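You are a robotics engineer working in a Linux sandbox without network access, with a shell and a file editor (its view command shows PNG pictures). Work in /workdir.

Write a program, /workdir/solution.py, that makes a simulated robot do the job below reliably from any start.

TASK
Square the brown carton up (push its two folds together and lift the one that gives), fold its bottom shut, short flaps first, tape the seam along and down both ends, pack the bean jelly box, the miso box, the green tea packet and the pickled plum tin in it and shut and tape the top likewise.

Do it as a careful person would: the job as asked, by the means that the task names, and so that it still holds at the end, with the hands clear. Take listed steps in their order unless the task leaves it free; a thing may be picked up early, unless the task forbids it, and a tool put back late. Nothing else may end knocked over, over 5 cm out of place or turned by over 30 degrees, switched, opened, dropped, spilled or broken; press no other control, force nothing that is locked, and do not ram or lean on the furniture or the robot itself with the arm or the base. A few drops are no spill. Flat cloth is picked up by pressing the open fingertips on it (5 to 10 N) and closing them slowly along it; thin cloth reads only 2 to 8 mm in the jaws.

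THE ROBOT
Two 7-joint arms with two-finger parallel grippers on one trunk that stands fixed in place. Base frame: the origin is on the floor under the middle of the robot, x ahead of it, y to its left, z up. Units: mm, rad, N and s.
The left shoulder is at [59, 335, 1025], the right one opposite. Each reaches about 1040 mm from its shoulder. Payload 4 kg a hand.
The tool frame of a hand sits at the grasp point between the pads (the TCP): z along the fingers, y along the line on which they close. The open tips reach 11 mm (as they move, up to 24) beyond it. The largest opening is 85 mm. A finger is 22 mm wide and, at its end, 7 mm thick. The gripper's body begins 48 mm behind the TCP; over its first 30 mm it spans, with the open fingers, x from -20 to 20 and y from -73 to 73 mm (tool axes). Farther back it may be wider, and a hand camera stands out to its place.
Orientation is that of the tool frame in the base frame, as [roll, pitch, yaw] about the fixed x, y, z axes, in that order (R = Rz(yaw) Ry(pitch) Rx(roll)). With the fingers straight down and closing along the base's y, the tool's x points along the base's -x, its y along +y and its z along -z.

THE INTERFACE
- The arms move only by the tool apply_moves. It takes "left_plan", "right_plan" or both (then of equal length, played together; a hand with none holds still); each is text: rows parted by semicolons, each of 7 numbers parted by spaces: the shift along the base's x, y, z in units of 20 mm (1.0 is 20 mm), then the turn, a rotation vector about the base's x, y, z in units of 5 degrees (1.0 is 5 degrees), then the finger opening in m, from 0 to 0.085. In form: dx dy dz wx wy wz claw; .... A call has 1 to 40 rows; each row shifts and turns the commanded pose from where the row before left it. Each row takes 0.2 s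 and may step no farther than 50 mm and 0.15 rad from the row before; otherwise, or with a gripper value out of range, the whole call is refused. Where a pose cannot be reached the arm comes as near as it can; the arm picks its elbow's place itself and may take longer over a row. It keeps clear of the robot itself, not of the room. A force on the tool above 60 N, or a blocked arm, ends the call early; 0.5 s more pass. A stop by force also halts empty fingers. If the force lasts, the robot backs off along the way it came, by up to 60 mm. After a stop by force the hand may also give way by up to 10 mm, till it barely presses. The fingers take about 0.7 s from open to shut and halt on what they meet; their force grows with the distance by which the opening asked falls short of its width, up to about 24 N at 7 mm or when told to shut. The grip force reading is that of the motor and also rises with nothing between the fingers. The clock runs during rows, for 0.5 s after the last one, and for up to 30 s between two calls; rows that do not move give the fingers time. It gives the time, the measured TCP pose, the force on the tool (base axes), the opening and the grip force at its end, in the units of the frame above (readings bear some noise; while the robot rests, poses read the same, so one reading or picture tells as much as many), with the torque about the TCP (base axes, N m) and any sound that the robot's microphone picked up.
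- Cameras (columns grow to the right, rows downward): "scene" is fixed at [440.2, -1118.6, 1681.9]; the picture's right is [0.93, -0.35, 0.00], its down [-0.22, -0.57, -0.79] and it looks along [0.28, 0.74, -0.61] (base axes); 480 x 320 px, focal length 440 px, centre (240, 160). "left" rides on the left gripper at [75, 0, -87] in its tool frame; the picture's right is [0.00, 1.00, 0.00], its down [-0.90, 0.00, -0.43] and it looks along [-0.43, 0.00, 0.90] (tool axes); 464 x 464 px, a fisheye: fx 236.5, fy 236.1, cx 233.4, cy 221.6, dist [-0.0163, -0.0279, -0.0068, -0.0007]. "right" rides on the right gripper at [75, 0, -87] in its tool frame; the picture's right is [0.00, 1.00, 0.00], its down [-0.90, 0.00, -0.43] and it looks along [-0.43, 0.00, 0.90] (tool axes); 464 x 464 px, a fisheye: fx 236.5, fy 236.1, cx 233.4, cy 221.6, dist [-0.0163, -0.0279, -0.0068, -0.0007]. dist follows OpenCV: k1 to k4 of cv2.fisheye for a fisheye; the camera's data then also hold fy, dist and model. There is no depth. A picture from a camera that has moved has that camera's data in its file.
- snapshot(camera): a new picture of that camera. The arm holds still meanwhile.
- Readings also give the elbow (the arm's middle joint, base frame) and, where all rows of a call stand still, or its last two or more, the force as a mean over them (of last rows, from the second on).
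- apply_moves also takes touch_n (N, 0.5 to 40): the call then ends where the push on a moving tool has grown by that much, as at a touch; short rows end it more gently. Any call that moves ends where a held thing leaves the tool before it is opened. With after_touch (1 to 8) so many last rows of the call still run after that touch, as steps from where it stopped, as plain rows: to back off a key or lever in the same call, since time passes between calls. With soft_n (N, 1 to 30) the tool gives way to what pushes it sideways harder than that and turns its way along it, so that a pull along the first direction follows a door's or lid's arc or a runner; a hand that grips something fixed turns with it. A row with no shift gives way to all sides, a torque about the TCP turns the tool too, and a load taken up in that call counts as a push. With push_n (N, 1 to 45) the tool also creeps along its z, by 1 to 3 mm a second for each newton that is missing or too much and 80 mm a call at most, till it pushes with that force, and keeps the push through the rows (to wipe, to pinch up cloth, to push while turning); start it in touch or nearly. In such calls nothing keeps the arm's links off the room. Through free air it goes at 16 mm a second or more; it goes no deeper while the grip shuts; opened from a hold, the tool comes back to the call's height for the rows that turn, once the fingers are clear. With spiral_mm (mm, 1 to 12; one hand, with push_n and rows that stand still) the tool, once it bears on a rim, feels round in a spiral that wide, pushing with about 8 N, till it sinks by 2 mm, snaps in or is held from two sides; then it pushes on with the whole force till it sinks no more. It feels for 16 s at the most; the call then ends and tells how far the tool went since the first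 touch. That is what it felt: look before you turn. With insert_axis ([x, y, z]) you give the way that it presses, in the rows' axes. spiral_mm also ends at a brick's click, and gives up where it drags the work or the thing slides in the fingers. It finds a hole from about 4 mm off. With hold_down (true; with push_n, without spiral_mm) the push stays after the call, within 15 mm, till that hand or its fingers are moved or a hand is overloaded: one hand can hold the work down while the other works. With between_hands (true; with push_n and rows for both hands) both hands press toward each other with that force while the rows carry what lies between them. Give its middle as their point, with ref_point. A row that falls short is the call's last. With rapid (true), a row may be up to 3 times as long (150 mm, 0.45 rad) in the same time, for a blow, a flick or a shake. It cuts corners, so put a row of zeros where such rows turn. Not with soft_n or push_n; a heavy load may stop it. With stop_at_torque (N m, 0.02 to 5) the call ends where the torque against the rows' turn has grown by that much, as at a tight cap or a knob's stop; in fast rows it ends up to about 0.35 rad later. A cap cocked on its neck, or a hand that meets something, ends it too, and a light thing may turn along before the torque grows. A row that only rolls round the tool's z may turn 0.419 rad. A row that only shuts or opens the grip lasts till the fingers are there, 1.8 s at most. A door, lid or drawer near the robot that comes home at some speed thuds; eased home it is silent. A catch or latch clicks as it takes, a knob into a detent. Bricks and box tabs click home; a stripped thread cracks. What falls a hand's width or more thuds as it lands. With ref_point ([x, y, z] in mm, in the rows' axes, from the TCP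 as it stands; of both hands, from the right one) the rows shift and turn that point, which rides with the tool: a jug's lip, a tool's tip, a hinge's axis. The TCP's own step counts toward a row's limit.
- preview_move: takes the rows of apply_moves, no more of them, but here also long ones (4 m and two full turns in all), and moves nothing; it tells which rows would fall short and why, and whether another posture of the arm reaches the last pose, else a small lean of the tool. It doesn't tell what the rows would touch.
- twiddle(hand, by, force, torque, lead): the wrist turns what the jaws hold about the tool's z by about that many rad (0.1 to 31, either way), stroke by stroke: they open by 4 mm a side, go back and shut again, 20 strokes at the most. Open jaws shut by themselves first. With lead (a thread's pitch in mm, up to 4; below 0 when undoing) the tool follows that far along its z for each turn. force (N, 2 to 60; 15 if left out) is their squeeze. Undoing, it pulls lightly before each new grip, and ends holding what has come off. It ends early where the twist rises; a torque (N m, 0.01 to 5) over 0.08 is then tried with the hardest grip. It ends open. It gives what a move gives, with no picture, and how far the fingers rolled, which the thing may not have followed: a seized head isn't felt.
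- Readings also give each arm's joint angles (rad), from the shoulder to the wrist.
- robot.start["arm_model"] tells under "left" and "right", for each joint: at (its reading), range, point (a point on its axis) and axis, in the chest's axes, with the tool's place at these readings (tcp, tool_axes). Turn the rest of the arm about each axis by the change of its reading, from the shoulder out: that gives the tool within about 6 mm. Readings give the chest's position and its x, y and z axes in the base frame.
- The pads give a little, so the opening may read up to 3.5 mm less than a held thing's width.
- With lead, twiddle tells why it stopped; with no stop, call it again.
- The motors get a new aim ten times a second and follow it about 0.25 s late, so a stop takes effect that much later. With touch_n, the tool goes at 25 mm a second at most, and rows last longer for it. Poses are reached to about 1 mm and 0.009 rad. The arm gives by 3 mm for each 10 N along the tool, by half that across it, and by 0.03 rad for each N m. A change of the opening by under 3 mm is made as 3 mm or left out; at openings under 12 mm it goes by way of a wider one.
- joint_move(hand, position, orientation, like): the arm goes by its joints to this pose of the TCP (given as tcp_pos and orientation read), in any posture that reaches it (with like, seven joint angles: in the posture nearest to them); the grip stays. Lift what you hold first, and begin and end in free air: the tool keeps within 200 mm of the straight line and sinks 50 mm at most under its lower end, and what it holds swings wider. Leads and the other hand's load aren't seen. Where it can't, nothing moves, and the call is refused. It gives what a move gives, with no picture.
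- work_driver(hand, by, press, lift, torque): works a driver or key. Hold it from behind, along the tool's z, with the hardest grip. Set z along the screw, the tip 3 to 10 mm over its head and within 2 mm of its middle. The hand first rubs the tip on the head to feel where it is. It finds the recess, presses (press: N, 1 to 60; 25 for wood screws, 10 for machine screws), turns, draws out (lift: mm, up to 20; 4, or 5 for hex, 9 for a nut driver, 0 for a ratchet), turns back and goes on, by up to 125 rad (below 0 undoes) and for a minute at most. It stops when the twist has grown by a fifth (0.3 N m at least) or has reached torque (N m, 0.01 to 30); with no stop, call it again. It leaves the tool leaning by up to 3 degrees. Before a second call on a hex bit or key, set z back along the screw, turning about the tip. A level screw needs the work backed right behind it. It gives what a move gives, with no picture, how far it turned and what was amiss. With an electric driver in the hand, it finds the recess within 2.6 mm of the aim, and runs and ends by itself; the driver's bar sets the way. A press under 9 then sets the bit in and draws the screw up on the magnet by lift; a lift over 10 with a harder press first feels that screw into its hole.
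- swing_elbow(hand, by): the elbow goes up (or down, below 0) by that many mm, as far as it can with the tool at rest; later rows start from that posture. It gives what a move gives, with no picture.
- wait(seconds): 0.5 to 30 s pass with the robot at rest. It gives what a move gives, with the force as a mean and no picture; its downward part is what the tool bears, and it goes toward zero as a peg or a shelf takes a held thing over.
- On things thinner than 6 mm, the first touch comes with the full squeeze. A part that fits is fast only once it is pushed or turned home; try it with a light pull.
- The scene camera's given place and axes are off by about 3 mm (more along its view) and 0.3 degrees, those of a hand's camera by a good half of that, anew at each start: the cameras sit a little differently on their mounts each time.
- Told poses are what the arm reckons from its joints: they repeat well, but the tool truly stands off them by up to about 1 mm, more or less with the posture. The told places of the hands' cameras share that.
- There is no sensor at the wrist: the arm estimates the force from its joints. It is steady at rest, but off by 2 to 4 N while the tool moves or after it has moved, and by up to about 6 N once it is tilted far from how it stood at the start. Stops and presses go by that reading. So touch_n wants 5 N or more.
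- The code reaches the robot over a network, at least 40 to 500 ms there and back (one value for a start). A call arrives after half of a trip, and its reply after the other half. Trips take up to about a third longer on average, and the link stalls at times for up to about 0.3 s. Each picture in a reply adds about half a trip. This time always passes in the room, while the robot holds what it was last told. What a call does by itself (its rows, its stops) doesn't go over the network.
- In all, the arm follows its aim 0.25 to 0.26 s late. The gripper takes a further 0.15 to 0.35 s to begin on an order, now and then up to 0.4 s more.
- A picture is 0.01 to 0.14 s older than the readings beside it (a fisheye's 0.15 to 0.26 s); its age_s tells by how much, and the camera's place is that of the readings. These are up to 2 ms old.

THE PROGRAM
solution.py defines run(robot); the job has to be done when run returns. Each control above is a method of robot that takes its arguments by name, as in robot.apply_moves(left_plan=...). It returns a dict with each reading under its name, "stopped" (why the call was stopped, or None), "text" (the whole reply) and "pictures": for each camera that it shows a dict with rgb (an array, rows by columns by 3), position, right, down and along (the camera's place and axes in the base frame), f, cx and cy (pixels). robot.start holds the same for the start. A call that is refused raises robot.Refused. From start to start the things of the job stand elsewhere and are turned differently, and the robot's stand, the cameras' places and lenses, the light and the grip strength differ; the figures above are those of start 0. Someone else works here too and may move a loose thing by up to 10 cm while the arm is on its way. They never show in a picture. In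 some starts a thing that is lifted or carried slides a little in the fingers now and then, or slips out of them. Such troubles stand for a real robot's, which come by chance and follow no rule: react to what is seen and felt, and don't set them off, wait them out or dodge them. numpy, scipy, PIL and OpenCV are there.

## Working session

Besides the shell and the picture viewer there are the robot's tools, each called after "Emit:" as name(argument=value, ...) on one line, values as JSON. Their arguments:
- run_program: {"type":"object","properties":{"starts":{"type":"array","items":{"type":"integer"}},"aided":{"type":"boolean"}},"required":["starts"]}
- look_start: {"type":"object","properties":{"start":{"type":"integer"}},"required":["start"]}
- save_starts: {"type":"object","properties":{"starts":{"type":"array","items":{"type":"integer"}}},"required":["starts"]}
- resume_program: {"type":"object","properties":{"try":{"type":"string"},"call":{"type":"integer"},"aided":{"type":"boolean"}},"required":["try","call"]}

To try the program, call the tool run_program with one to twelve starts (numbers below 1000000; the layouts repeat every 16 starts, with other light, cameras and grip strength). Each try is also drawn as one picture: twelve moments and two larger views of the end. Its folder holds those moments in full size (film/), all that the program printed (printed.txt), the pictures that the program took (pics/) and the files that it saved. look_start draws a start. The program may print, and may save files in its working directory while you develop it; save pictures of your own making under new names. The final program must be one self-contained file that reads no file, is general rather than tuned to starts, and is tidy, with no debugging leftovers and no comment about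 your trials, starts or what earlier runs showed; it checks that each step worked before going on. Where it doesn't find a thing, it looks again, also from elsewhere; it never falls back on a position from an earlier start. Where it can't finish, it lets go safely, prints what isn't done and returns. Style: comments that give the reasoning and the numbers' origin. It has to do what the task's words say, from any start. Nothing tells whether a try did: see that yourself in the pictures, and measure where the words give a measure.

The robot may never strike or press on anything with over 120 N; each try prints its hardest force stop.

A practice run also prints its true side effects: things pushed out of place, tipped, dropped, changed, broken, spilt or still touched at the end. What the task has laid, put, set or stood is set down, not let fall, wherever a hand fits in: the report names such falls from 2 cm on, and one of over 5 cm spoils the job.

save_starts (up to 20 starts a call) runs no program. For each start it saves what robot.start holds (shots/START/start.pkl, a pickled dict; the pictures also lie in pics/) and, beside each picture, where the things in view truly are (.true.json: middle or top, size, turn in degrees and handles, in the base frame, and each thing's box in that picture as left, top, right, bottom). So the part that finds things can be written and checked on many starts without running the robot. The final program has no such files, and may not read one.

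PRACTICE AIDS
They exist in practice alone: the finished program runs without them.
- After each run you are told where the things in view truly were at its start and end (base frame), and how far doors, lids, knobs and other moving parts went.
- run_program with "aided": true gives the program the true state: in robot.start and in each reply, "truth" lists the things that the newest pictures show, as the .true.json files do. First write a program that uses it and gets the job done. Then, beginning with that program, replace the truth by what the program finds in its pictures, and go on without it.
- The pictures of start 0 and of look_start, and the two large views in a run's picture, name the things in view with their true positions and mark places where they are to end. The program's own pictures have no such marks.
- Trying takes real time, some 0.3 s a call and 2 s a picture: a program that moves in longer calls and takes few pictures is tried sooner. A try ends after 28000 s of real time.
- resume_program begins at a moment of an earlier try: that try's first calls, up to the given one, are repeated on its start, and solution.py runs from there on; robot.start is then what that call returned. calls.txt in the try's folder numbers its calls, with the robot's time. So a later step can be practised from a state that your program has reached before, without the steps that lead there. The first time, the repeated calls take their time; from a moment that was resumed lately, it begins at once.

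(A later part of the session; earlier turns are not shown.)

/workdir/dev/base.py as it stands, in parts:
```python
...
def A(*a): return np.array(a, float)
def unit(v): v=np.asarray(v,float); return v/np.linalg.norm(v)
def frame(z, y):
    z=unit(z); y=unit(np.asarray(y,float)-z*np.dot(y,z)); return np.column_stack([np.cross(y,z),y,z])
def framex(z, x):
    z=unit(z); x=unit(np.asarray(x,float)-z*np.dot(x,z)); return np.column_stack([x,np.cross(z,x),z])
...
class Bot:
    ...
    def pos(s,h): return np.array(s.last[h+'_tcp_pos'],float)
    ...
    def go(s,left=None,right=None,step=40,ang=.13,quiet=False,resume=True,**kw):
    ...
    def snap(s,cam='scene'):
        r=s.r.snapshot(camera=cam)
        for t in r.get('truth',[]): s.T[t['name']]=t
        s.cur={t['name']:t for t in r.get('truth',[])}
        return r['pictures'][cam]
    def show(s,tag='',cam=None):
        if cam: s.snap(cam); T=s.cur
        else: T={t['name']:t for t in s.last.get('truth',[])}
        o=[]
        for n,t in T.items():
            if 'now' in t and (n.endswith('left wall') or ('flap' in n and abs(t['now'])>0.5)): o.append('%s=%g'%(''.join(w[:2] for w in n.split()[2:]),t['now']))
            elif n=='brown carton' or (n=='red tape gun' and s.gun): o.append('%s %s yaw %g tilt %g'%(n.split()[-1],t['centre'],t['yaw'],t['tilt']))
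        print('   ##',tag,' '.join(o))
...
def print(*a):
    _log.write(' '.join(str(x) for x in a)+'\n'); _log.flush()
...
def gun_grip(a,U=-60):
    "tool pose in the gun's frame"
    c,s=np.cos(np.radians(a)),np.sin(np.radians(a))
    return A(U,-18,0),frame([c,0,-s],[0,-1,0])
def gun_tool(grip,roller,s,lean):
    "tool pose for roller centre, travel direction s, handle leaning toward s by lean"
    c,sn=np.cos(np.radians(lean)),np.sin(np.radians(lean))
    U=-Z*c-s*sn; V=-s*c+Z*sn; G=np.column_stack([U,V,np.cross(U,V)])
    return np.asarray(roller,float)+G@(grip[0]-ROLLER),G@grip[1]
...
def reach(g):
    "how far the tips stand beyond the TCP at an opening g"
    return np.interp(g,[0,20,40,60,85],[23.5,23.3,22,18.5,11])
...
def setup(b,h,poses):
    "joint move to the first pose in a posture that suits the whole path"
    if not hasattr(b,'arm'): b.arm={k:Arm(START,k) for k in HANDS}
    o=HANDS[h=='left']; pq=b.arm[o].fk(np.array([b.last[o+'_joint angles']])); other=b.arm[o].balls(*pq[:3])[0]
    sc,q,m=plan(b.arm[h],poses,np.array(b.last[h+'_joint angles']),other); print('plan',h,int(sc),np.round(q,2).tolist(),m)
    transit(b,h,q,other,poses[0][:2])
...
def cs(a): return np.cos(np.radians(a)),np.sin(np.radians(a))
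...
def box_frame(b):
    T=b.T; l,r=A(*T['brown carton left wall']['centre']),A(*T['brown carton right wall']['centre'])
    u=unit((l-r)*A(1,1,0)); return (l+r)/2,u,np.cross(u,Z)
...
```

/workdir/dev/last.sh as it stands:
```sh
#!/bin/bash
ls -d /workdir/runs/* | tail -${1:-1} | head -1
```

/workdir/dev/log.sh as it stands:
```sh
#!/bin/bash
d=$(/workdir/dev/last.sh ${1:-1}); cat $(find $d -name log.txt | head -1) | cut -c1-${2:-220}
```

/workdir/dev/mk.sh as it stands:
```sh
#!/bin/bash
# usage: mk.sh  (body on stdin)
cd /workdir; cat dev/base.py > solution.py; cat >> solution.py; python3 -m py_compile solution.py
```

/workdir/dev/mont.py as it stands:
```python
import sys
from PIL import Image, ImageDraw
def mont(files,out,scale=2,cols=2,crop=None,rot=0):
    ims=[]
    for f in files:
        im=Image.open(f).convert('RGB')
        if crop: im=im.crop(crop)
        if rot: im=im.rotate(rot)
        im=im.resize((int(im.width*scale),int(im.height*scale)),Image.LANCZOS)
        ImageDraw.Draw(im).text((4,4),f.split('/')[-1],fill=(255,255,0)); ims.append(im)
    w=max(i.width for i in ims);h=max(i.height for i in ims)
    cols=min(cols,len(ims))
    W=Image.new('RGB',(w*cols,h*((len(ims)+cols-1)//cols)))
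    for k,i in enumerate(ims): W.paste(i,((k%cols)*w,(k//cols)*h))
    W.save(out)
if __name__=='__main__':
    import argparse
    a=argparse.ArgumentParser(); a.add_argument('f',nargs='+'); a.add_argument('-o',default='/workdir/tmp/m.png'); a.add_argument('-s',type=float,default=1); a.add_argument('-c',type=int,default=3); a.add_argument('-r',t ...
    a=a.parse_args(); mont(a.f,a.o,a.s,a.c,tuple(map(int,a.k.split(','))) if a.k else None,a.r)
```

Emit:
resume_program(try="runs/020_start4", call=84, aided=true)

```text
start 4: the program ran to its end; ended at 222 s after 15 calls; force stops 0; side effects: carton back bottom is still touched; carton front bottom is still touched; tape gun is still touched; picture: runs/022_start4/film.png
truly, at the start (base frame, mm): brown carton middle [657.0, -30.0, 742.0], turned -94.0 degrees; bean jelly box middle [741.0, 259.0, 758.0], turned -91.0 degrees; brown carton inside top [613.0, -27.0, 818.0], turned -94.0 degrees; miso box middle [664.0, 301.0, 764.0], turned -91.0 degrees; green tea packet middle [582.0, 302.0, 762.0], turned -91.0 degrees; pickled plum tin middle [618.0, 205.0, 765.0], turned -91.0 degrees; brown carton back bottom flap middle [558.0, -173.0, 751.0], turned to 0.0 degrees (shut 90.0, open 0.0); brown carton front bottom flap middle [569.0, -24.0, 742.0], turned to 0.0 degrees (shut 90.0, open 0.0); brown carton back wall middle [647.0, -180.0, 751.0], turned to 178.0 degrees (shut 90.0, open 0.0); green tray middle [659.0, 261.0, 747.0], turned -91.0 degrees; brown carton left bottom flap middle [575.0, 11.0, 748.0], turned to 0.0 degrees (shut 90.0, open 0.0); brown carton left wall middle [660.0, 5.0, 748.0], turned to 2.0 degrees (shut 90.0, open 0.0); brown carton back top flap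 middle [735.0, -186.0, 751.0], turned to 0.0 degrees (shut 90.0, open 0.0); brown carton front top flap middle [746.0, -36.0, 742.0], turned to 0.0 degrees (shut 90.0, open 0.0); brown carton left top flap middle [745.0, -1.0, 748.0], turned to 0.0 degrees (shut 90.0, open 0.0); red tape gun middle [705.0, -434.0, 769.0], turned -8.0 degrees
truly, at the end (base frame, mm): brown carton middle [579.0, -27.0, 866.0], turned -103.0 degrees; bean jelly box middle [741.0, 259.0, 758.0], turned -91.0 degrees; brown carton inside top [654.0, -44.0, 911.0], turned -103.0 degrees; miso box middle [664.0, 301.0, 764.0], turned -91.0 degrees; green tea packet middle [582.0, 302.0, 762.0], turned -91.0 degrees; pickled plum tin middle [620.0, 194.0, 770.0], turned -41.0 degrees; brown carton left bottom flap middle [671.0, 29.0, 913.0], turned to 90.8 degrees (shut 90.0, open 0.0); brown carton front bottom flap middle [616.0, -36.0, 917.0], turned to 90.4 degrees (shut 90.0, open 0.0); red tape gun middle [607.0, -222.0, 1019.0], turned 83.0 degrees; brown carton back bottom flap middle [692.0, -49.0, 917.0], turned to 90.4 degrees (shut 90.0, open 0.0); brown carton left wall middle [679.0, 67.0, 866.0], turned to 91.2 degrees (shut 90.0, open 0.0); brown carton back wall middle [730.0, -58.0, 866.0], turned to 88.8 degrees (shut 90.0, open 0.0); brown carton right bottom flap middle [637.0, -114.0, 913.0], turned to 90.9 degrees (shut 90.0, open 0.0); brown carton front top flap middle [578.0, -27.0, 778.0], turned to -2.1 degrees (shut 90.0, open 0.0); brown carton right wall middle [630.0, -152.0, 866.0], turned to 91.2 degrees (shut 90.0, open 0.0); brown carton right top flap middle [629.0, -152.0, 781.0], turned to -0.0 degrees (shut 90.0, open 0.0)
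truly, parts that move: brown carton back bottom flap turns from 90 (shut) to 0 (open) degrees: 0 at the start, 0 to 90.4 on the way, 90.4 at the end; brown carton front bottom flap turns from 90 (shut) to 0 (open) degrees: 0 at the start, 0 to 90.4 on the way, 90.4 at the end; brown carton back wall turns from 90 (shut) to 0 (open) degrees: 178 at the start, 88.7 to 178 on the way, 88.8 at the end; brown carton left bottom flap turns from 90 (shut) to 0 (open) degrees: 0 at the start, 0 to 90.8 on the way, 90.8 at the end; brown carton left wall turns from 90 (shut) to 0 (open) degrees: 2 at the start, 2 to 91.3 on the way, 91.2 at the end; brown carton back top flap turns from 90 (shut) to 0 (open) degrees: 0 at the start, 0 to 0 on the way, 0 at the end; brown carton front top flap turns from 90 (shut) to 0 (open) degrees: 0 at the start, -2.3 to 0 on the way, -2.1 at the end; brown carton left top flap turns from 90 (shut) to 0 (open) degrees: 0 at the start, 0 to 0 on the way, 0 at the end
```

```bash
cd /workdir; dev/log.sh 1 260 | grep -v '##'; d=$(dev/last.sh); tail -n 2 $d/calls.txt; python3 dev/mont.py $(ls $d/pics/*scene.png | tail -n 6) -c 3 -s 2.6 -k 170,70,350,220
```

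```text
209.0 R [ 629.6 -173.4 1103. ] err [-1.9  0.3 -1.7] 0.7deg F [-1.8 -1.6 -0.9] gap 22.1 24.4 el [ 323 -478 1318] 
211.2 R [ 620.1 -214.3 1071.4] err [-1.3 -0.1 -1.5] 0.3deg F [-0.8 -0.8 -1.2] gap 22.1 24.6 el [ 317 -557 1267] 
213.7 R [ 616.4 -230.4 1053.1] err [-0.2 -0.2 -1.8] 0.6deg F [-0.5 -1.3 -0.4] gap 22.1 24.5 el [ 318 -592 1229] 
215.1 R [ 613.6 -242.4 1036. ] err [-0.1 -2.4  3. ] 1.2deg F [-2.6 -5.   8. ] gap 22.1 25.2 el [ 317 -619 1191] 
216.6 R [ 611.3 -252.5 1017.7] err [ 0.2 -6.4  7.3] 2.1deg F [ -2.2 -10.5  14.6] gap 22.4 24.7 el [ 315 -644 1140] 
218.0 R [ 609.4 -260.7  998.4] err [  1.4 -11.5   9.6] 2.7deg F [ -5.3 -16.7  17.6] gap 22.7 24.7 el [ 307 -666 1083] 
221.4 R [ 609.4 -260.7 1063.4] err [-0.  -0.9 -2. ] 0.3deg F [-1.9 -0.9 -2.1] gap 22.1 24.9 el [ 289 -658 1154] 
98 221.5 s snapshot
99 221.7 s snapshot
```

View /workdir/tmp/m.png

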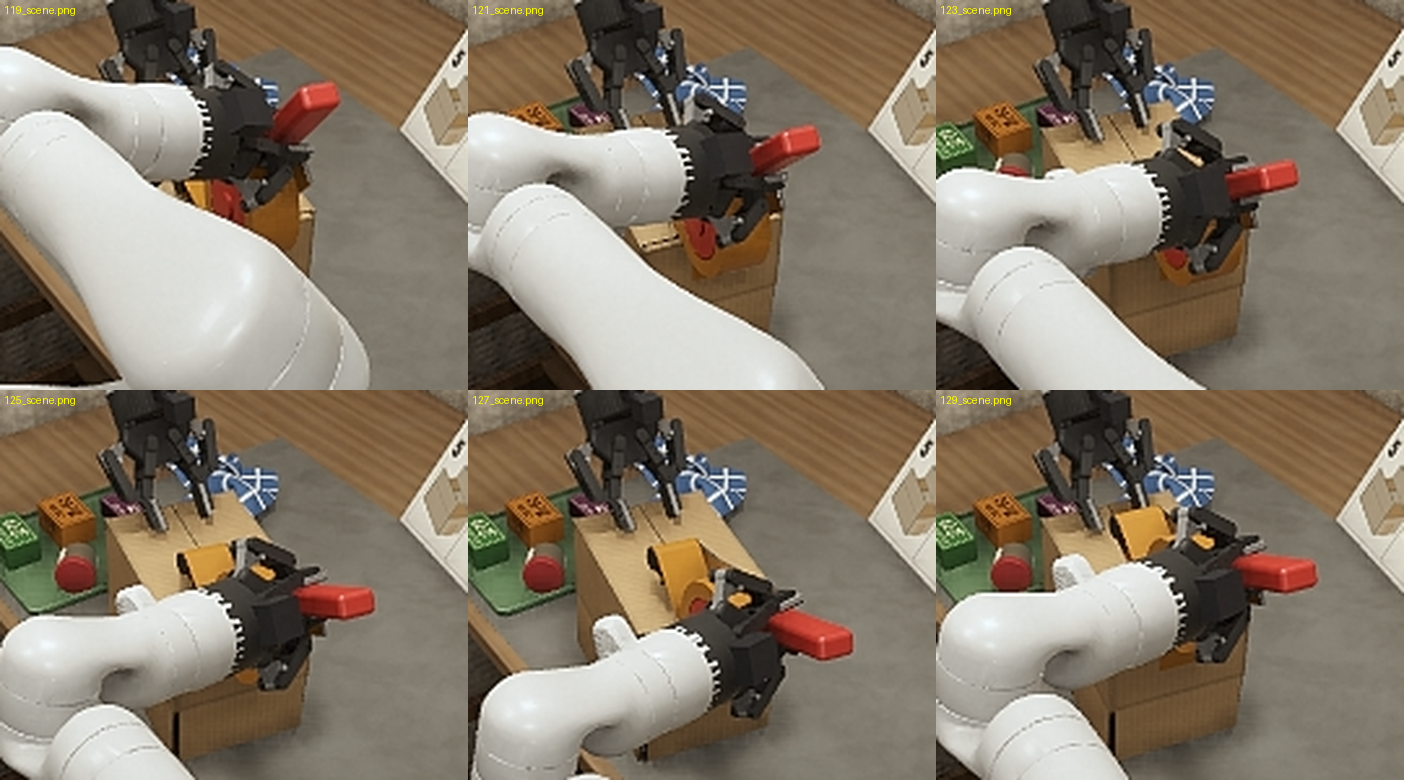

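```bash
cd /workdir; d=$(dev/last.sh); python3 dev/mont.py $(ls $d/pics/*left.png | tail -n 1) -c 1 -s 2 
```

```text
(no output)
```

View /workdir/tmp/m.png

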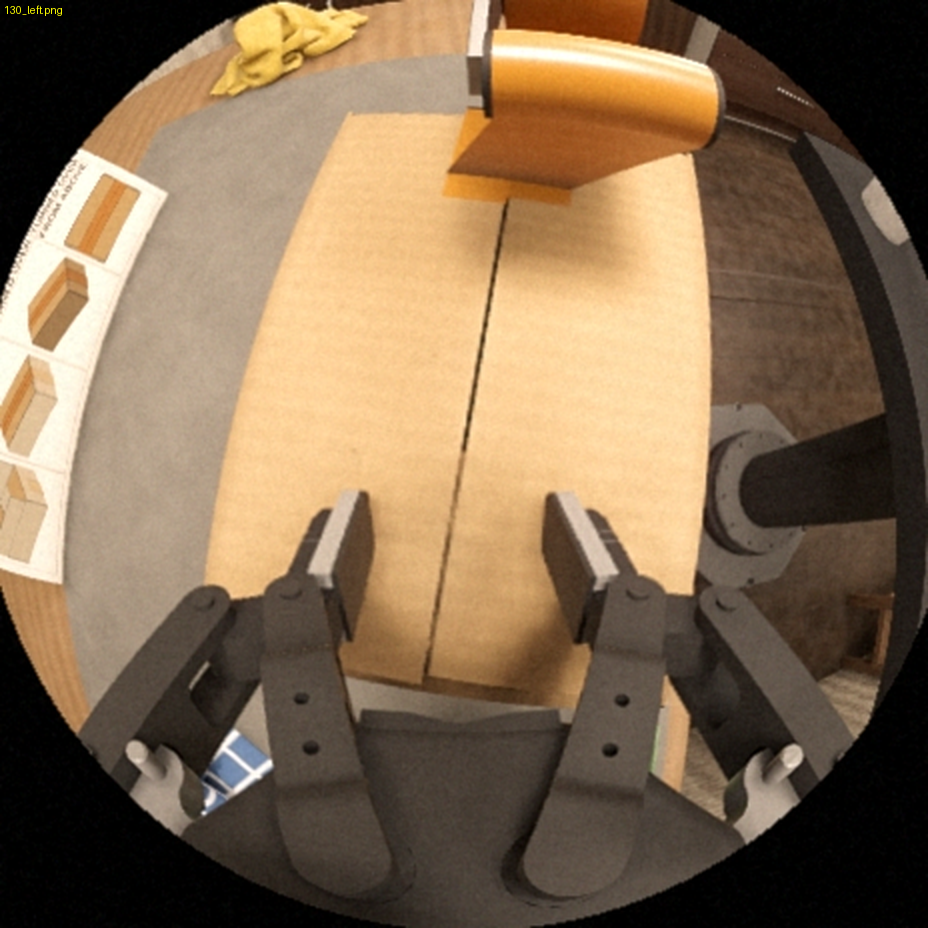

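```bash
cd /workdir; dev/mk.sh <<'EOF'
def run(robot):
    b=Bot(robot); b.gun=True
    grip=(A(-56.7,-17.6,-7.5),gun_grip(57)[1])
    c=A(652,-43,0); u=unit(A(.225,.974,0)); top=920.5; E=c-u*113.2+Z*top
    def on(x,pre,lean): return gun_tool(grip,E+u*x+Z*(12-pre),u,lean)
    b.cmd['right']=on(80,-60,-60)
    p=b.pos('left'); b.go(left=[(p+Z*40,None),(p+Z*90+u*130,None)],step=10); b.show('left gone','left')
    for x in (110,140,170,200,230):
        b.go(right=on(x,-60,-60),step=6); b.show(x,'left'); print(b.last['right_wrist_torque'])
EOF
```

```text
(no output)
```

Emit:
resume_program(try="runs/022_start4", call=99, aided=true)

```text
start 4: the program ran to its end; ended at 236 s after 12 calls; force stops 0; side effects: tape gun is still touched; picture: runs/023_start4/film.png
truly, at the start (base frame, mm): brown carton middle [657.0, -30.0, 742.0], turned -94.0 degrees; bean jelly box middle [741.0, 259.0, 758.0], turned -91.0 degrees; brown carton inside top [613.0, -27.0, 818.0], turned -94.0 degrees; miso box middle [664.0, 301.0, 764.0], turned -91.0 degrees; green tea packet middle [582.0, 302.0, 762.0], turned -91.0 degrees; pickled plum tin middle [618.0, 205.0, 765.0], turned -91.0 degrees; brown carton back bottom flap middle [558.0, -173.0, 751.0], turned to 0.0 degrees (shut 90.0, open 0.0); brown carton front bottom flap middle [569.0, -24.0, 742.0], turned to 0.0 degrees (shut 90.0, open 0.0); brown carton back wall middle [647.0, -180.0, 751.0], turned to 178.0 degrees (shut 90.0, open 0.0); green tray middle [659.0, 261.0, 747.0], turned -91.0 degrees; brown carton left bottom flap middle [575.0, 11.0, 748.0], turned to 0.0 degrees (shut 90.0, open 0.0); brown carton left wall middle [660.0, 5.0, 748.0], turned to 2.0 degrees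 (shut 90.0, open 0.0); brown carton back top flap middle [735.0, -186.0, 751.0], turned to 0.0 degrees (shut 90.0, open 0.0); brown carton front top flap middle [746.0, -36.0, 742.0], turned to 0.0 degrees (shut 90.0, open 0.0); brown carton left top flap middle [745.0, -1.0, 748.0], turned to 0.0 degrees (shut 90.0, open 0.0); red tape gun middle [705.0, -434.0, 769.0], turned -8.0 degrees
truly, at the end (base frame, mm): brown carton middle [577.0, -26.0, 866.0], turned -103.0 degrees; bean jelly box middle [741.0, 259.0, 758.0], turned -91.0 degrees; brown carton inside top [652.0, -43.0, 911.0], turned -103.0 degrees; miso box middle [664.0, 301.0, 764.0], turned -91.0 degrees; green tea packet middle [582.0, 302.0, 762.0], turned -91.0 degrees; pickled plum tin middle [620.0, 194.0, 770.0], turned -41.0 degrees; red tape gun middle [642.0, -77.0, 1020.0], turned 83.0 degrees; brown carton right bottom flap middle [635.0, -113.0, 913.0], turned to 90.5 degrees (shut 90.0, open 0.0); brown carton left bottom flap middle [670.0, 30.0, 913.0], turned to 90.5 degrees (shut 90.0, open 0.0); brown carton back bottom flap middle [690.0, -48.0, 917.0], turned to 90.4 degrees (shut 90.0, open 0.0); brown carton left wall middle [678.0, 68.0, 866.0], turned to 91.2 degrees (shut 90.0, open 0.0); brown carton front bottom flap middle [614.0, -34.0, 917.0], turned to 90.4 degrees (shut 90.0, open 0.0); brown carton right wall middle [627.0, -150.0, 866.0], turned to 91.2 degrees (shut 90.0, open 0.0); brown carton back wall middle [728.0, -57.0, 866.0], turned to 88.8 degrees (shut 90.0, open 0.0); brown carton left top flap middle [678.0, 68.0, 782.0], turned to 0.0 degrees (shut 90.0, open 0.0); brown carton right top flap middle [627.0, -150.0, 782.0], turned to -0.0 degrees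 (shut 90.0, open 0.0)
truly, parts that move: brown carton back bottom flap turns from 90 (shut) to 0 (open) degrees: 0 at the start, 0 to 90.4 on the way, 90.4 at the end; brown carton front bottom flap turns from 90 (shut) to 0 (open) degrees: 0 at the start, 0 to 90.4 on the way, 90.4 at the end; brown carton back wall turns from 90 (shut) to 0 (open) degrees: 178 at the start, 88.7 to 178 on the way, 88.8 at the end; brown carton left bottom flap turns from 90 (shut) to 0 (open) degrees: 0 at the start, 0 to 90.8 on the way, 90.5 at the end; brown carton left wall turns from 90 (shut) to 0 (open) degrees: 2 at the start, 2 to 91.3 on the way, 91.2 at the end; brown carton back top flap turns from 90 (shut) to 0 (open) degrees: 0 at the start, 0 to 0 on the way, 0 at the end; brown carton front top flap turns from 90 (shut) to 0 (open) degrees: 0 at the start, -2.3 to 0 on the way, -0.5 at the end; brown carton left top flap turns from 90 (shut) to 0 (open) degrees: 0 at the start, 0 to 0 on the way, 0 at the end
```

```bash
cd /workdir; dev/log.sh 1 260; d=$(dev/last.sh); tail -n 2 $d/calls.txt; python3 dev/mont.py $(ls $d/pics/*left.png | tail -n 6) -c 3 -s 1.4 -k 70,0,390,260
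```

```text
226.0 L [ 693.5  152.1 1030.7] err [ -3.1   1.5 -21.1] 1.3deg F [-1.3 -1.1  0.2] gap 53.1 0.1 el [ 387  329 1290] 
   ## left gone carton [577.0, -26.0, 866.0] yaw -103 tilt 90 gun [608.0, -222.0, 1019.0] yaw 83 tilt 88 lebofl=90.5 lewa=91.2 ribofl=90.5 babofl=90.4 frbofl=90.4
228.6 R [ 616.2 -231.5 1063.4] err [-1.3 -1.  -1.6] 0.3deg F [-0.9 -1.  -2.9] gap 22.1 25.0 el [ 320 -629 1162] 
   ## 110 carton [577.0, -26.0, 866.0] yaw -103 tilt 90 gun [613.0, -193.0, 1020.0] yaw 83 tilt 88 lebofl=90.5 lewa=91.2 ribofl=90.5 babofl=90.4 frbofl=90.4
[-0.2, 0.42, 0.13]
230.4 R [ 622.9 -202.3 1063.4] err [-0.4 -0.4 -2.7] 0.3deg F [-2.8 -1.2 -3.2] gap 22.1 25.1 el [ 349 -600 1168] heard: snap
   ## 140 carton [577.0, -26.0, 866.0] yaw -103 tilt 90 gun [621.0, -163.0, 1020.0] yaw 83 tilt 88 lebofl=90.5 lewa=91.2 ribofl=90.5 babofl=90.4 frbofl=90.4
[-0.4, 0.5, 0.28]
232.2 R [ 629.7 -173.  1063.4] err [ 0.1 -0.7 -2.3] 0.3deg F [-1.7 -1.4 -3.3] gap 22.1 25.2 el [ 374 -569 1171] 
   ## 170 carton [577.0, -26.0, 866.0] yaw -103 tilt 90 gun [628.0, -134.0, 1019.0] yaw 83 tilt 88 lebofl=90.5 ribofl=90.5 lewa=91.2 babofl=90.4 frbofl=90.4
[-0.36, 0.51, 0.25]
234.0 R [ 636.4 -143.8 1063.4] err [ 0.5 -1.5 -2. ] 0.4deg F [-1.2 -0.4 -3.6] gap 22.1 25.0 el [ 392 -539 1175] 
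   ## 200 carton [577.0, -26.0, 866.0] yaw -103 tilt 90 gun [635.0, -106.0, 1020.0] yaw 83 tilt 88 ribofl=90.5 lebofl=90.5 lewa=91.2 babofl=90.4 frbofl=90.4
[-0.32, 0.6, 0.11]
235.9 R [ 643.2 -114.6 1063.4] err [ 0.8 -1.7 -1.9] 0.4deg F [-1.7 -0.7 -3.3] gap 22.1 24.8 el [ 409 -509 1177] 
   ## 230 carton [577.0, -26.0, 866.0] yaw -103 tilt 90 gun [642.0, -77.0, 1020.0] yaw 83 tilt 88 ribofl=90.5 lebofl=90.5 babofl=90.4 lewa=91.2 frbofl=90.4
[-0.39, 0.46, 0.14]
110 235.9 s apply_moves
111 236.0 s snapshot
```

View /workdir/tmp/m.png

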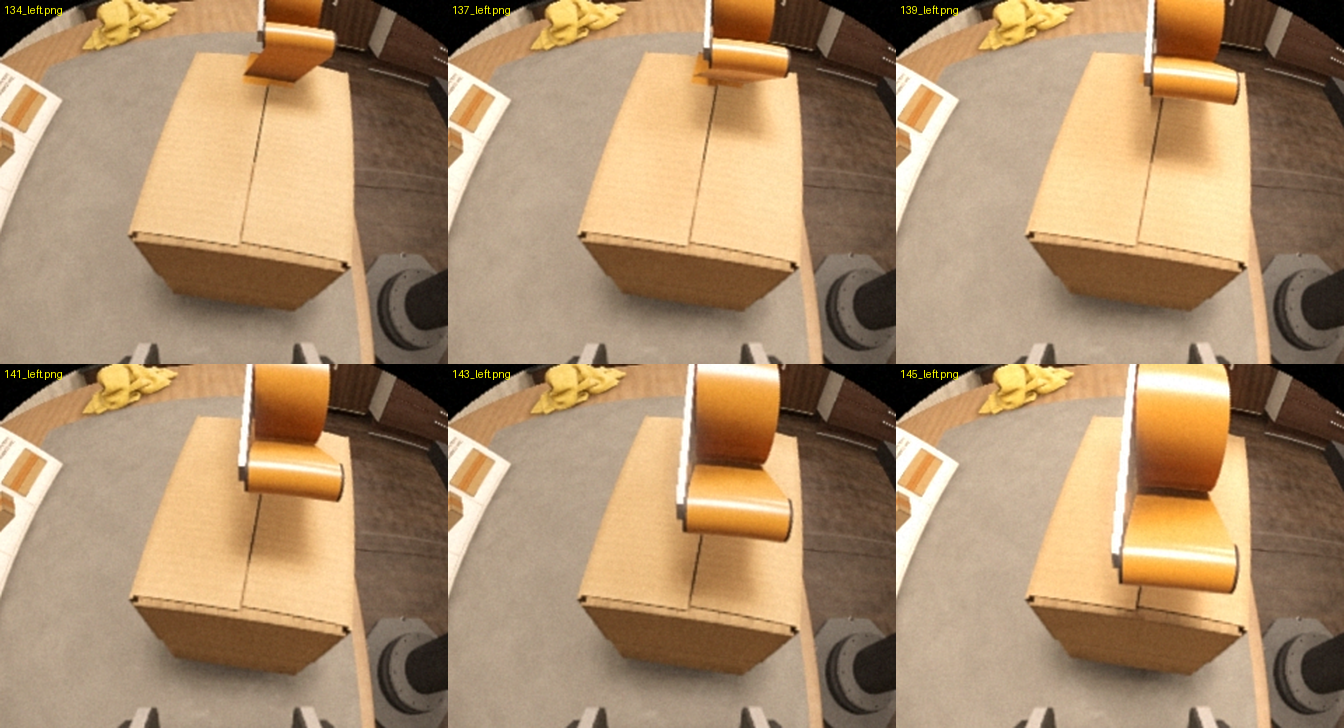

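```bash
cd /workdir
dev/mk.sh <<'EOF'
def run(robot):
    b=Bot(robot); b.snap('scene')
    def state(tag):
        b.snap('scene'); T=b.T; c,u,v=box_frame(b); f=A(*T['brown carton front bottom flap']['centre']); w=A(*T['brown carton']['centre'])
        tip=w+Z*51+2*(f-w-Z*51); print(tag,'tcp->wall mid %.1f'%((w-b.pos('right'))@v),'flap',T['brown carton front bottom flap']['now'],'moved',c,T['brown carton']['yaw'],T['brown carton']['tilt']); return c,u,v
    b.go(left=(A(500,300,1150),None))
    for name,sg,ext in(('black',-1,57),('camera',1,98)):
        c,u,v=state(name); R=framex(-Z,v*sg); P=lambda d,z=880:(A(*(c-v*(76.6+d))[:2],z),R,0)
        setup(b,'right',[P(ext+40,1060),P(ext+20),P(ext-20)])
        b.go(right=P(ext+15))
        for d in(ext+4,ext-8,ext-18): b.go(right=P(d),step=4); state(d)
        b.go(right=[P(ext+30),P(ext+30,1060)])
    # one-handed crease of the right short flap
    c,u,v=state('crease'); H=c-u*111.6; H[2]=913; g=80; R=frame(-Z,u)
    def at(phi,r,g=g):
        k,s=cs(phi); pt=H+r*(Z*k+u*s)+1.6*(-u*k+Z*s)
        return pt-u*(g/2+7*np.clip((100-phi)/20,0,1))+Z*reach(g),R,g
    path=[(at(0,66)[0]-u*20+Z*40,R,g),(at(0,66)[0]-u*10,R,g)]+[at(a,r) for a,r in((0,67),(15,64),(30,60),(45,56),(60,53),(75,52),(90,52),(105,52),(120,52),(135,52))]
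    setup(b,'right',path)
    b.go(right=path[1:7],step=6); b.show(60,'scene'); b.go(right=path[7:],step=6); b.show(135)
    def pinch(g): return A(*(H+u*(g/2-3))[:2],913-45+reach(g)),R,g
    for g2 in(40,30,20,10): b.go(right=[pinch(g2),(None,)],step=4); b.show(g2)
    b.go(right=[pinch(40),pinch(60),(pinch(60)[0]+Z*130,R)],step=8); b.show('free','scene')
EOF
```

```text
(no output)
```

Emit:
resume_program(try="runs/015_start4", call=31, aided=true)

```text
start 4: the program ran to its end; ended at 169 s after 41 calls; force stops 0; side effects: none; picture: runs/024_start4/film.png
truly, at the start (base frame, mm): brown carton middle [657.0, -30.0, 742.0], turned -94.0 degrees; bean jelly box middle [741.0, 259.0, 758.0], turned -91.0 degrees; brown carton inside top [613.0, -27.0, 818.0], turned -94.0 degrees; miso box middle [664.0, 301.0, 764.0], turned -91.0 degrees; green tea packet middle [582.0, 302.0, 762.0], turned -91.0 degrees; pickled plum tin middle [618.0, 205.0, 765.0], turned -91.0 degrees; brown carton back bottom flap middle [558.0, -173.0, 751.0], turned to 0.0 degrees (shut 90.0, open 0.0); brown carton front bottom flap middle [569.0, -24.0, 742.0], turned to 0.0 degrees (shut 90.0, open 0.0); brown carton back wall middle [647.0, -180.0, 751.0], turned to 178.0 degrees (shut 90.0, open 0.0); green tray middle [659.0, 261.0, 747.0], turned -91.0 degrees; brown carton left bottom flap middle [575.0, 11.0, 748.0], turned to 0.0 degrees (shut 90.0, open 0.0); brown carton left wall middle [660.0, 5.0, 748.0], turned to 2.0 degrees (shut 90.0, open 0.0); brown carton back top flap middle [735.0, -186.0, 751.0], turned to 0.0 degrees (shut 90.0, open 0.0); brown carton front top flap middle [746.0, -36.0, 742.0], turned to 0.0 degrees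 (shut 90.0, open 0.0); brown carton left top flap middle [745.0, -1.0, 748.0], turned to 0.0 degrees (shut 90.0, open 0.0); red tape gun middle [705.0, -434.0, 769.0], turned -8.0 degrees
truly, at the end (base frame, mm): brown carton middle [619.0, 50.0, 866.0], turned -90.0 degrees; bean jelly box middle [741.0, 259.0, 758.0], turned -91.0 degrees; brown carton inside top [696.0, 50.0, 911.0], turned -90.0 degrees; miso box middle [664.0, 301.0, 764.0], turned -91.0 degrees; green tea packet middle [582.0, 302.0, 762.0], turned -91.0 degrees; pickled plum tin middle [620.0, 194.0, 769.0], turned -41.0 degrees; brown carton right bottom flap middle [696.0, -60.0, 951.0], turned to 7.3 degrees (shut 90.0, open 0.0); brown carton right wall middle [696.0, -65.0, 866.0], turned to 87.5 degrees (shut 90.0, open 0.0); brown carton front bottom flap middle [619.0, 50.0, 955.0], turned to 0.6 degrees (shut 90.0, open 0.0); brown carton back bottom flap middle [773.0, 44.0, 955.0], turned to 0.0 degrees (shut 90.0, open 0.0); brown carton right top flap middle [696.0, -65.0, 782.0], turned to -0.0 degrees (shut 90.0, open 0.0); brown carton back wall middle [773.0, 44.0, 866.0], turned to 92.5 degrees (shut 90.0, open 0.0); brown carton left bottom flap middle [696.0, 159.0, 951.0], turned to 0.0 degrees (shut 90.0, open 0.0); brown carton front top flap middle [619.0, 50.0, 778.0], turned to 0.4 degrees (shut 90.0, open 0.0); brown carton back top flap middle [772.0, 44.0, 778.0], turned to 1.2 degrees (shut 90.0, open 0.0); brown carton left wall middle [696.0, 159.0, 866.0], turned to 87.5 degrees (shut 90.0, open 0.0)
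truly, parts that move: brown carton back bottom flap turns from 90 (shut) to 0 (open) degrees: 0 at the start, 0 to 0 on the way, 0 at the end; brown carton front bottom flap turns from 90 (shut) to 0 (open) degrees: 0 at the start, 0 to 0.7 on the way, 0.6 at the end; brown carton back wall turns from 90 (shut) to 0 (open) degrees: 178 at the start, 90.1 to 178 on the way, 92.5 at the end; brown carton left bottom flap turns from 90 (shut) to 0 (open) degrees: 0 at the start, 0 to 0 on the way, 0 at the end; brown carton left wall turns from 90 (shut) to 0 (open) degrees: 2 at the start, 2 to 89.9 on the way, 87.5 at the end; brown carton back top flap turns from 90 (shut) to 0 (open) degrees: 0 at the start, 0 to 1.3 on the way, 1.2 at the end; brown carton front top flap turns from 90 (shut) to 0 (open) degrees: 0 at the start, 0 to 0.4 on the way, 0.4 at the end; brown carton left top flap turns from 90 (shut) to 0 (open) degrees: 0 at the start, 0 to 0 on the way, 0 at the end
```

```bash
cd /workdir; dev/log.sh 1 200 | grep -v ' jm \|^plan'
```

```text
101.3 L [ 500.  300. 1150.] err [-0.6 -0.8 -0.2] 0.1deg F [0.  1.2 0.2] gap 59.2 0.1 el [ 277  396 1379] 
black tcp->wall mid -79.5 flap 0.3 moved [658.5 -40.5 866. ] -93.0 90
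111.6 R [510.2 -31.9 880. ] err [-0.9  0.7  0. ] 0.1deg F [-0.6  0.2  0. ] gap 0.0 18.0 el [ 391 -307 1283] 
112.8 R [521.1 -32.5 880. ] err [ 0.1 -0.  -0.5] 0.1deg F [-0.8 -0.1 -0.7] gap 0.0 18.1 el [ 395 -307 1278] 
61 tcp->wall mid 60.9 flap 0.3 moved [658.5 -40.5 866. ] -93.0 90
114.3 R [533.1 -33.2 880. ] err [-0.2 -0.2 -0.2] 0.2deg F [-1.9  0.7 -0.3] gap 0.0 18.2 el [ 399 -304 1274] 
49 tcp->wall mid 54.2 flap 0.4 moved [664. -41. 867.] -93.0 90
115.7 R [543.1 -33.8 880. ] err [-0.3  0.1 -0.6] 0.2deg F [-1.3  0.1 -0.3] gap 0.0 18.2 el [ 402 -303 1269] 
39 tcp->wall mid 54.1 flap 0.4 moved [674.  -41.5 866. ] -93.0 90
118.6 R [ 495.2  -31.  1060. ] err [ 0.8 -0.6 -1.1] 0.2deg F [-1.5  0.4 -0.1] gap 0.0 18.0 el [ 337 -302 1339] 
camera tcp->wall mid 101.0 flap 0.4 moved [674.  -41.5 866. ] -93.0 90
133.5 R [484.7 -31.3 880. ] err [-0.3 -0.3 -0.1] 0.1deg F [ 0.7 -0.3  0.1] gap 0.0 18.2 el [ 389 -315 1285] 
134.7 R [495.7 -31.9 880. ] err [-0.5  0.  -0.5] 0.1deg F [-1.5  0.2 -1. ] gap 0.0 17.8 el [ 393 -314 1282] 
102 tcp->wall mid 101.8 flap 0.4 moved [674.  -41.5 866. ] -93.0 90
136.1 R [507.6 -32.5 880. ] err [0.1 0.2 0.1] 0.1deg F [-0.7 -0.3 -0.9] gap 0.0 18.5 el [ 396 -313 1277] 
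90 tcp->wall mid 98.3 flap 0.5 moved [682.  -41.5 866. ] -93.0 90
137.5 R [517.6 -33.1 880. ] err [-0.1 -0.7 -0.3] 0.1deg F [-1.2 -0.5 -0.3] gap 0.0 18.5 el [ 400 -313 1273] 
80 tcp->wall mid 97.4 flap 0.7 moved [691.5 -42.5 866. ] -93.0 90
139.7 R [ 469.7  -30.5 1060. ] err [-0.8  0.6  0.5] 0.1deg F [ 0.8  0.  -0.7] gap 0.0 18.1 el [ 334 -314 1343] 
crease tcp->wall mid 146.1 flap 0.7 moved [691.5 -42.5 866. ] -93.0 90
155.0 R [ 685.9 -155.9  953.4] err [ 1.4 -0.   6.4] 1.1deg F [-0.1 -1.7  8.9] gap 81.9 2.2 el [ 408 -311 1260] 
   ## 60 carton [617.0, 17.0, 866.0] yaw -92 tilt 90 ribofl=7.6 frbofl=0.7 batofl=1.3 lewa=84.2
158.8 R [ 685.9 -156.1  889.9] err [ 0.8 -0.6  0.4] 0.1deg F [-1.3 -0.4 -0.2] gap 80.8 0.0 el [ 420 -318 1243] 
   ## 135 carton [619.0, 46.0, 866.0] yaw -90 tilt 90 ribofl=7.1 frbofl=0.7 batofl=1.2 lewa=84.1
160.7 R [ 686.8 -137.   890. ] err [ 0.6 -0.5 -0.9] 0.1deg F [-0.3 -0.5 -0.3] gap 40.8 0.1 el [ 423 -303 1236] 
   ## 40 carton [619.0, 46.0, 866.0] yaw -90 tilt 90 ribofl=7.2 frbofl=0.7 batofl=1.2 lewa=84.1
161.9 R [ 686.6 -142.   890.6] err [ 0.8 -0.2 -0.2] 0.1deg F [-0.4  0.1 -1.6] gap 29.6 0.0 el [ 422 -307 1238] 
   ## 30 carton [619.0, 46.0, 866.0] yaw -90 tilt 90 ribofl=7.2 frbofl=0.7 batofl=1.2 lewa=84.1
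163.1 R [ 686.3 -147.   891.3] err [ 0.7 -0.  -0.3] 0.1deg F [-0.6  0.  -1.5] gap 19.5 0.0 el [ 421 -311 1240] 
   ## 20 carton [619.0, 46.0, 866.0] yaw -90 tilt 90 ribofl=7.2 frbofl=0.7 batofl=1.2 lewa=84.1
164.3 R [ 686.1 -152.   891.4] err [ 0.3 -0.5 -0.5] 0.1deg F [-0.2  0.8 -1.3] gap 9.6 0.1 el [ 419 -316 1242] 
   ## 10 carton [619.0, 46.0, 866.0] yaw -90 tilt 90 ribofl=7.2 frbofl=0.7 batofl=1.2 lewa=84.1
169.2 R [ 687.3 -127.  1016.5] err [ 0.2 -0.  -1.8] 0.2deg F [-0.7 -0.5 -0.1] gap 60.0 0.0 el [ 413 -258 1242] 
   ## free carton [619.0, 50.0, 866.0] yaw -90 tilt 90 ribofl=7.3 frbofl=0.6 batofl=1.2 lewa=87.5
```

```bash
cd /workdir; ls; wc -l dev/*; ls runs 2>/dev/null | tail -5
```

```text
__pycache__
dev
pics
runs
shots
solution.py
start0
tmp
  285 dev/base.py
   28 dev/base0.py
   42 dev/geo.py
   25 dev/kin.py
    2 dev/last.sh
    2 dev/log.sh
    3 dev/mk.sh
   19 dev/mont.py
  406 total
020_start4
021_start4
022_start4
023_start4
024_start4
```

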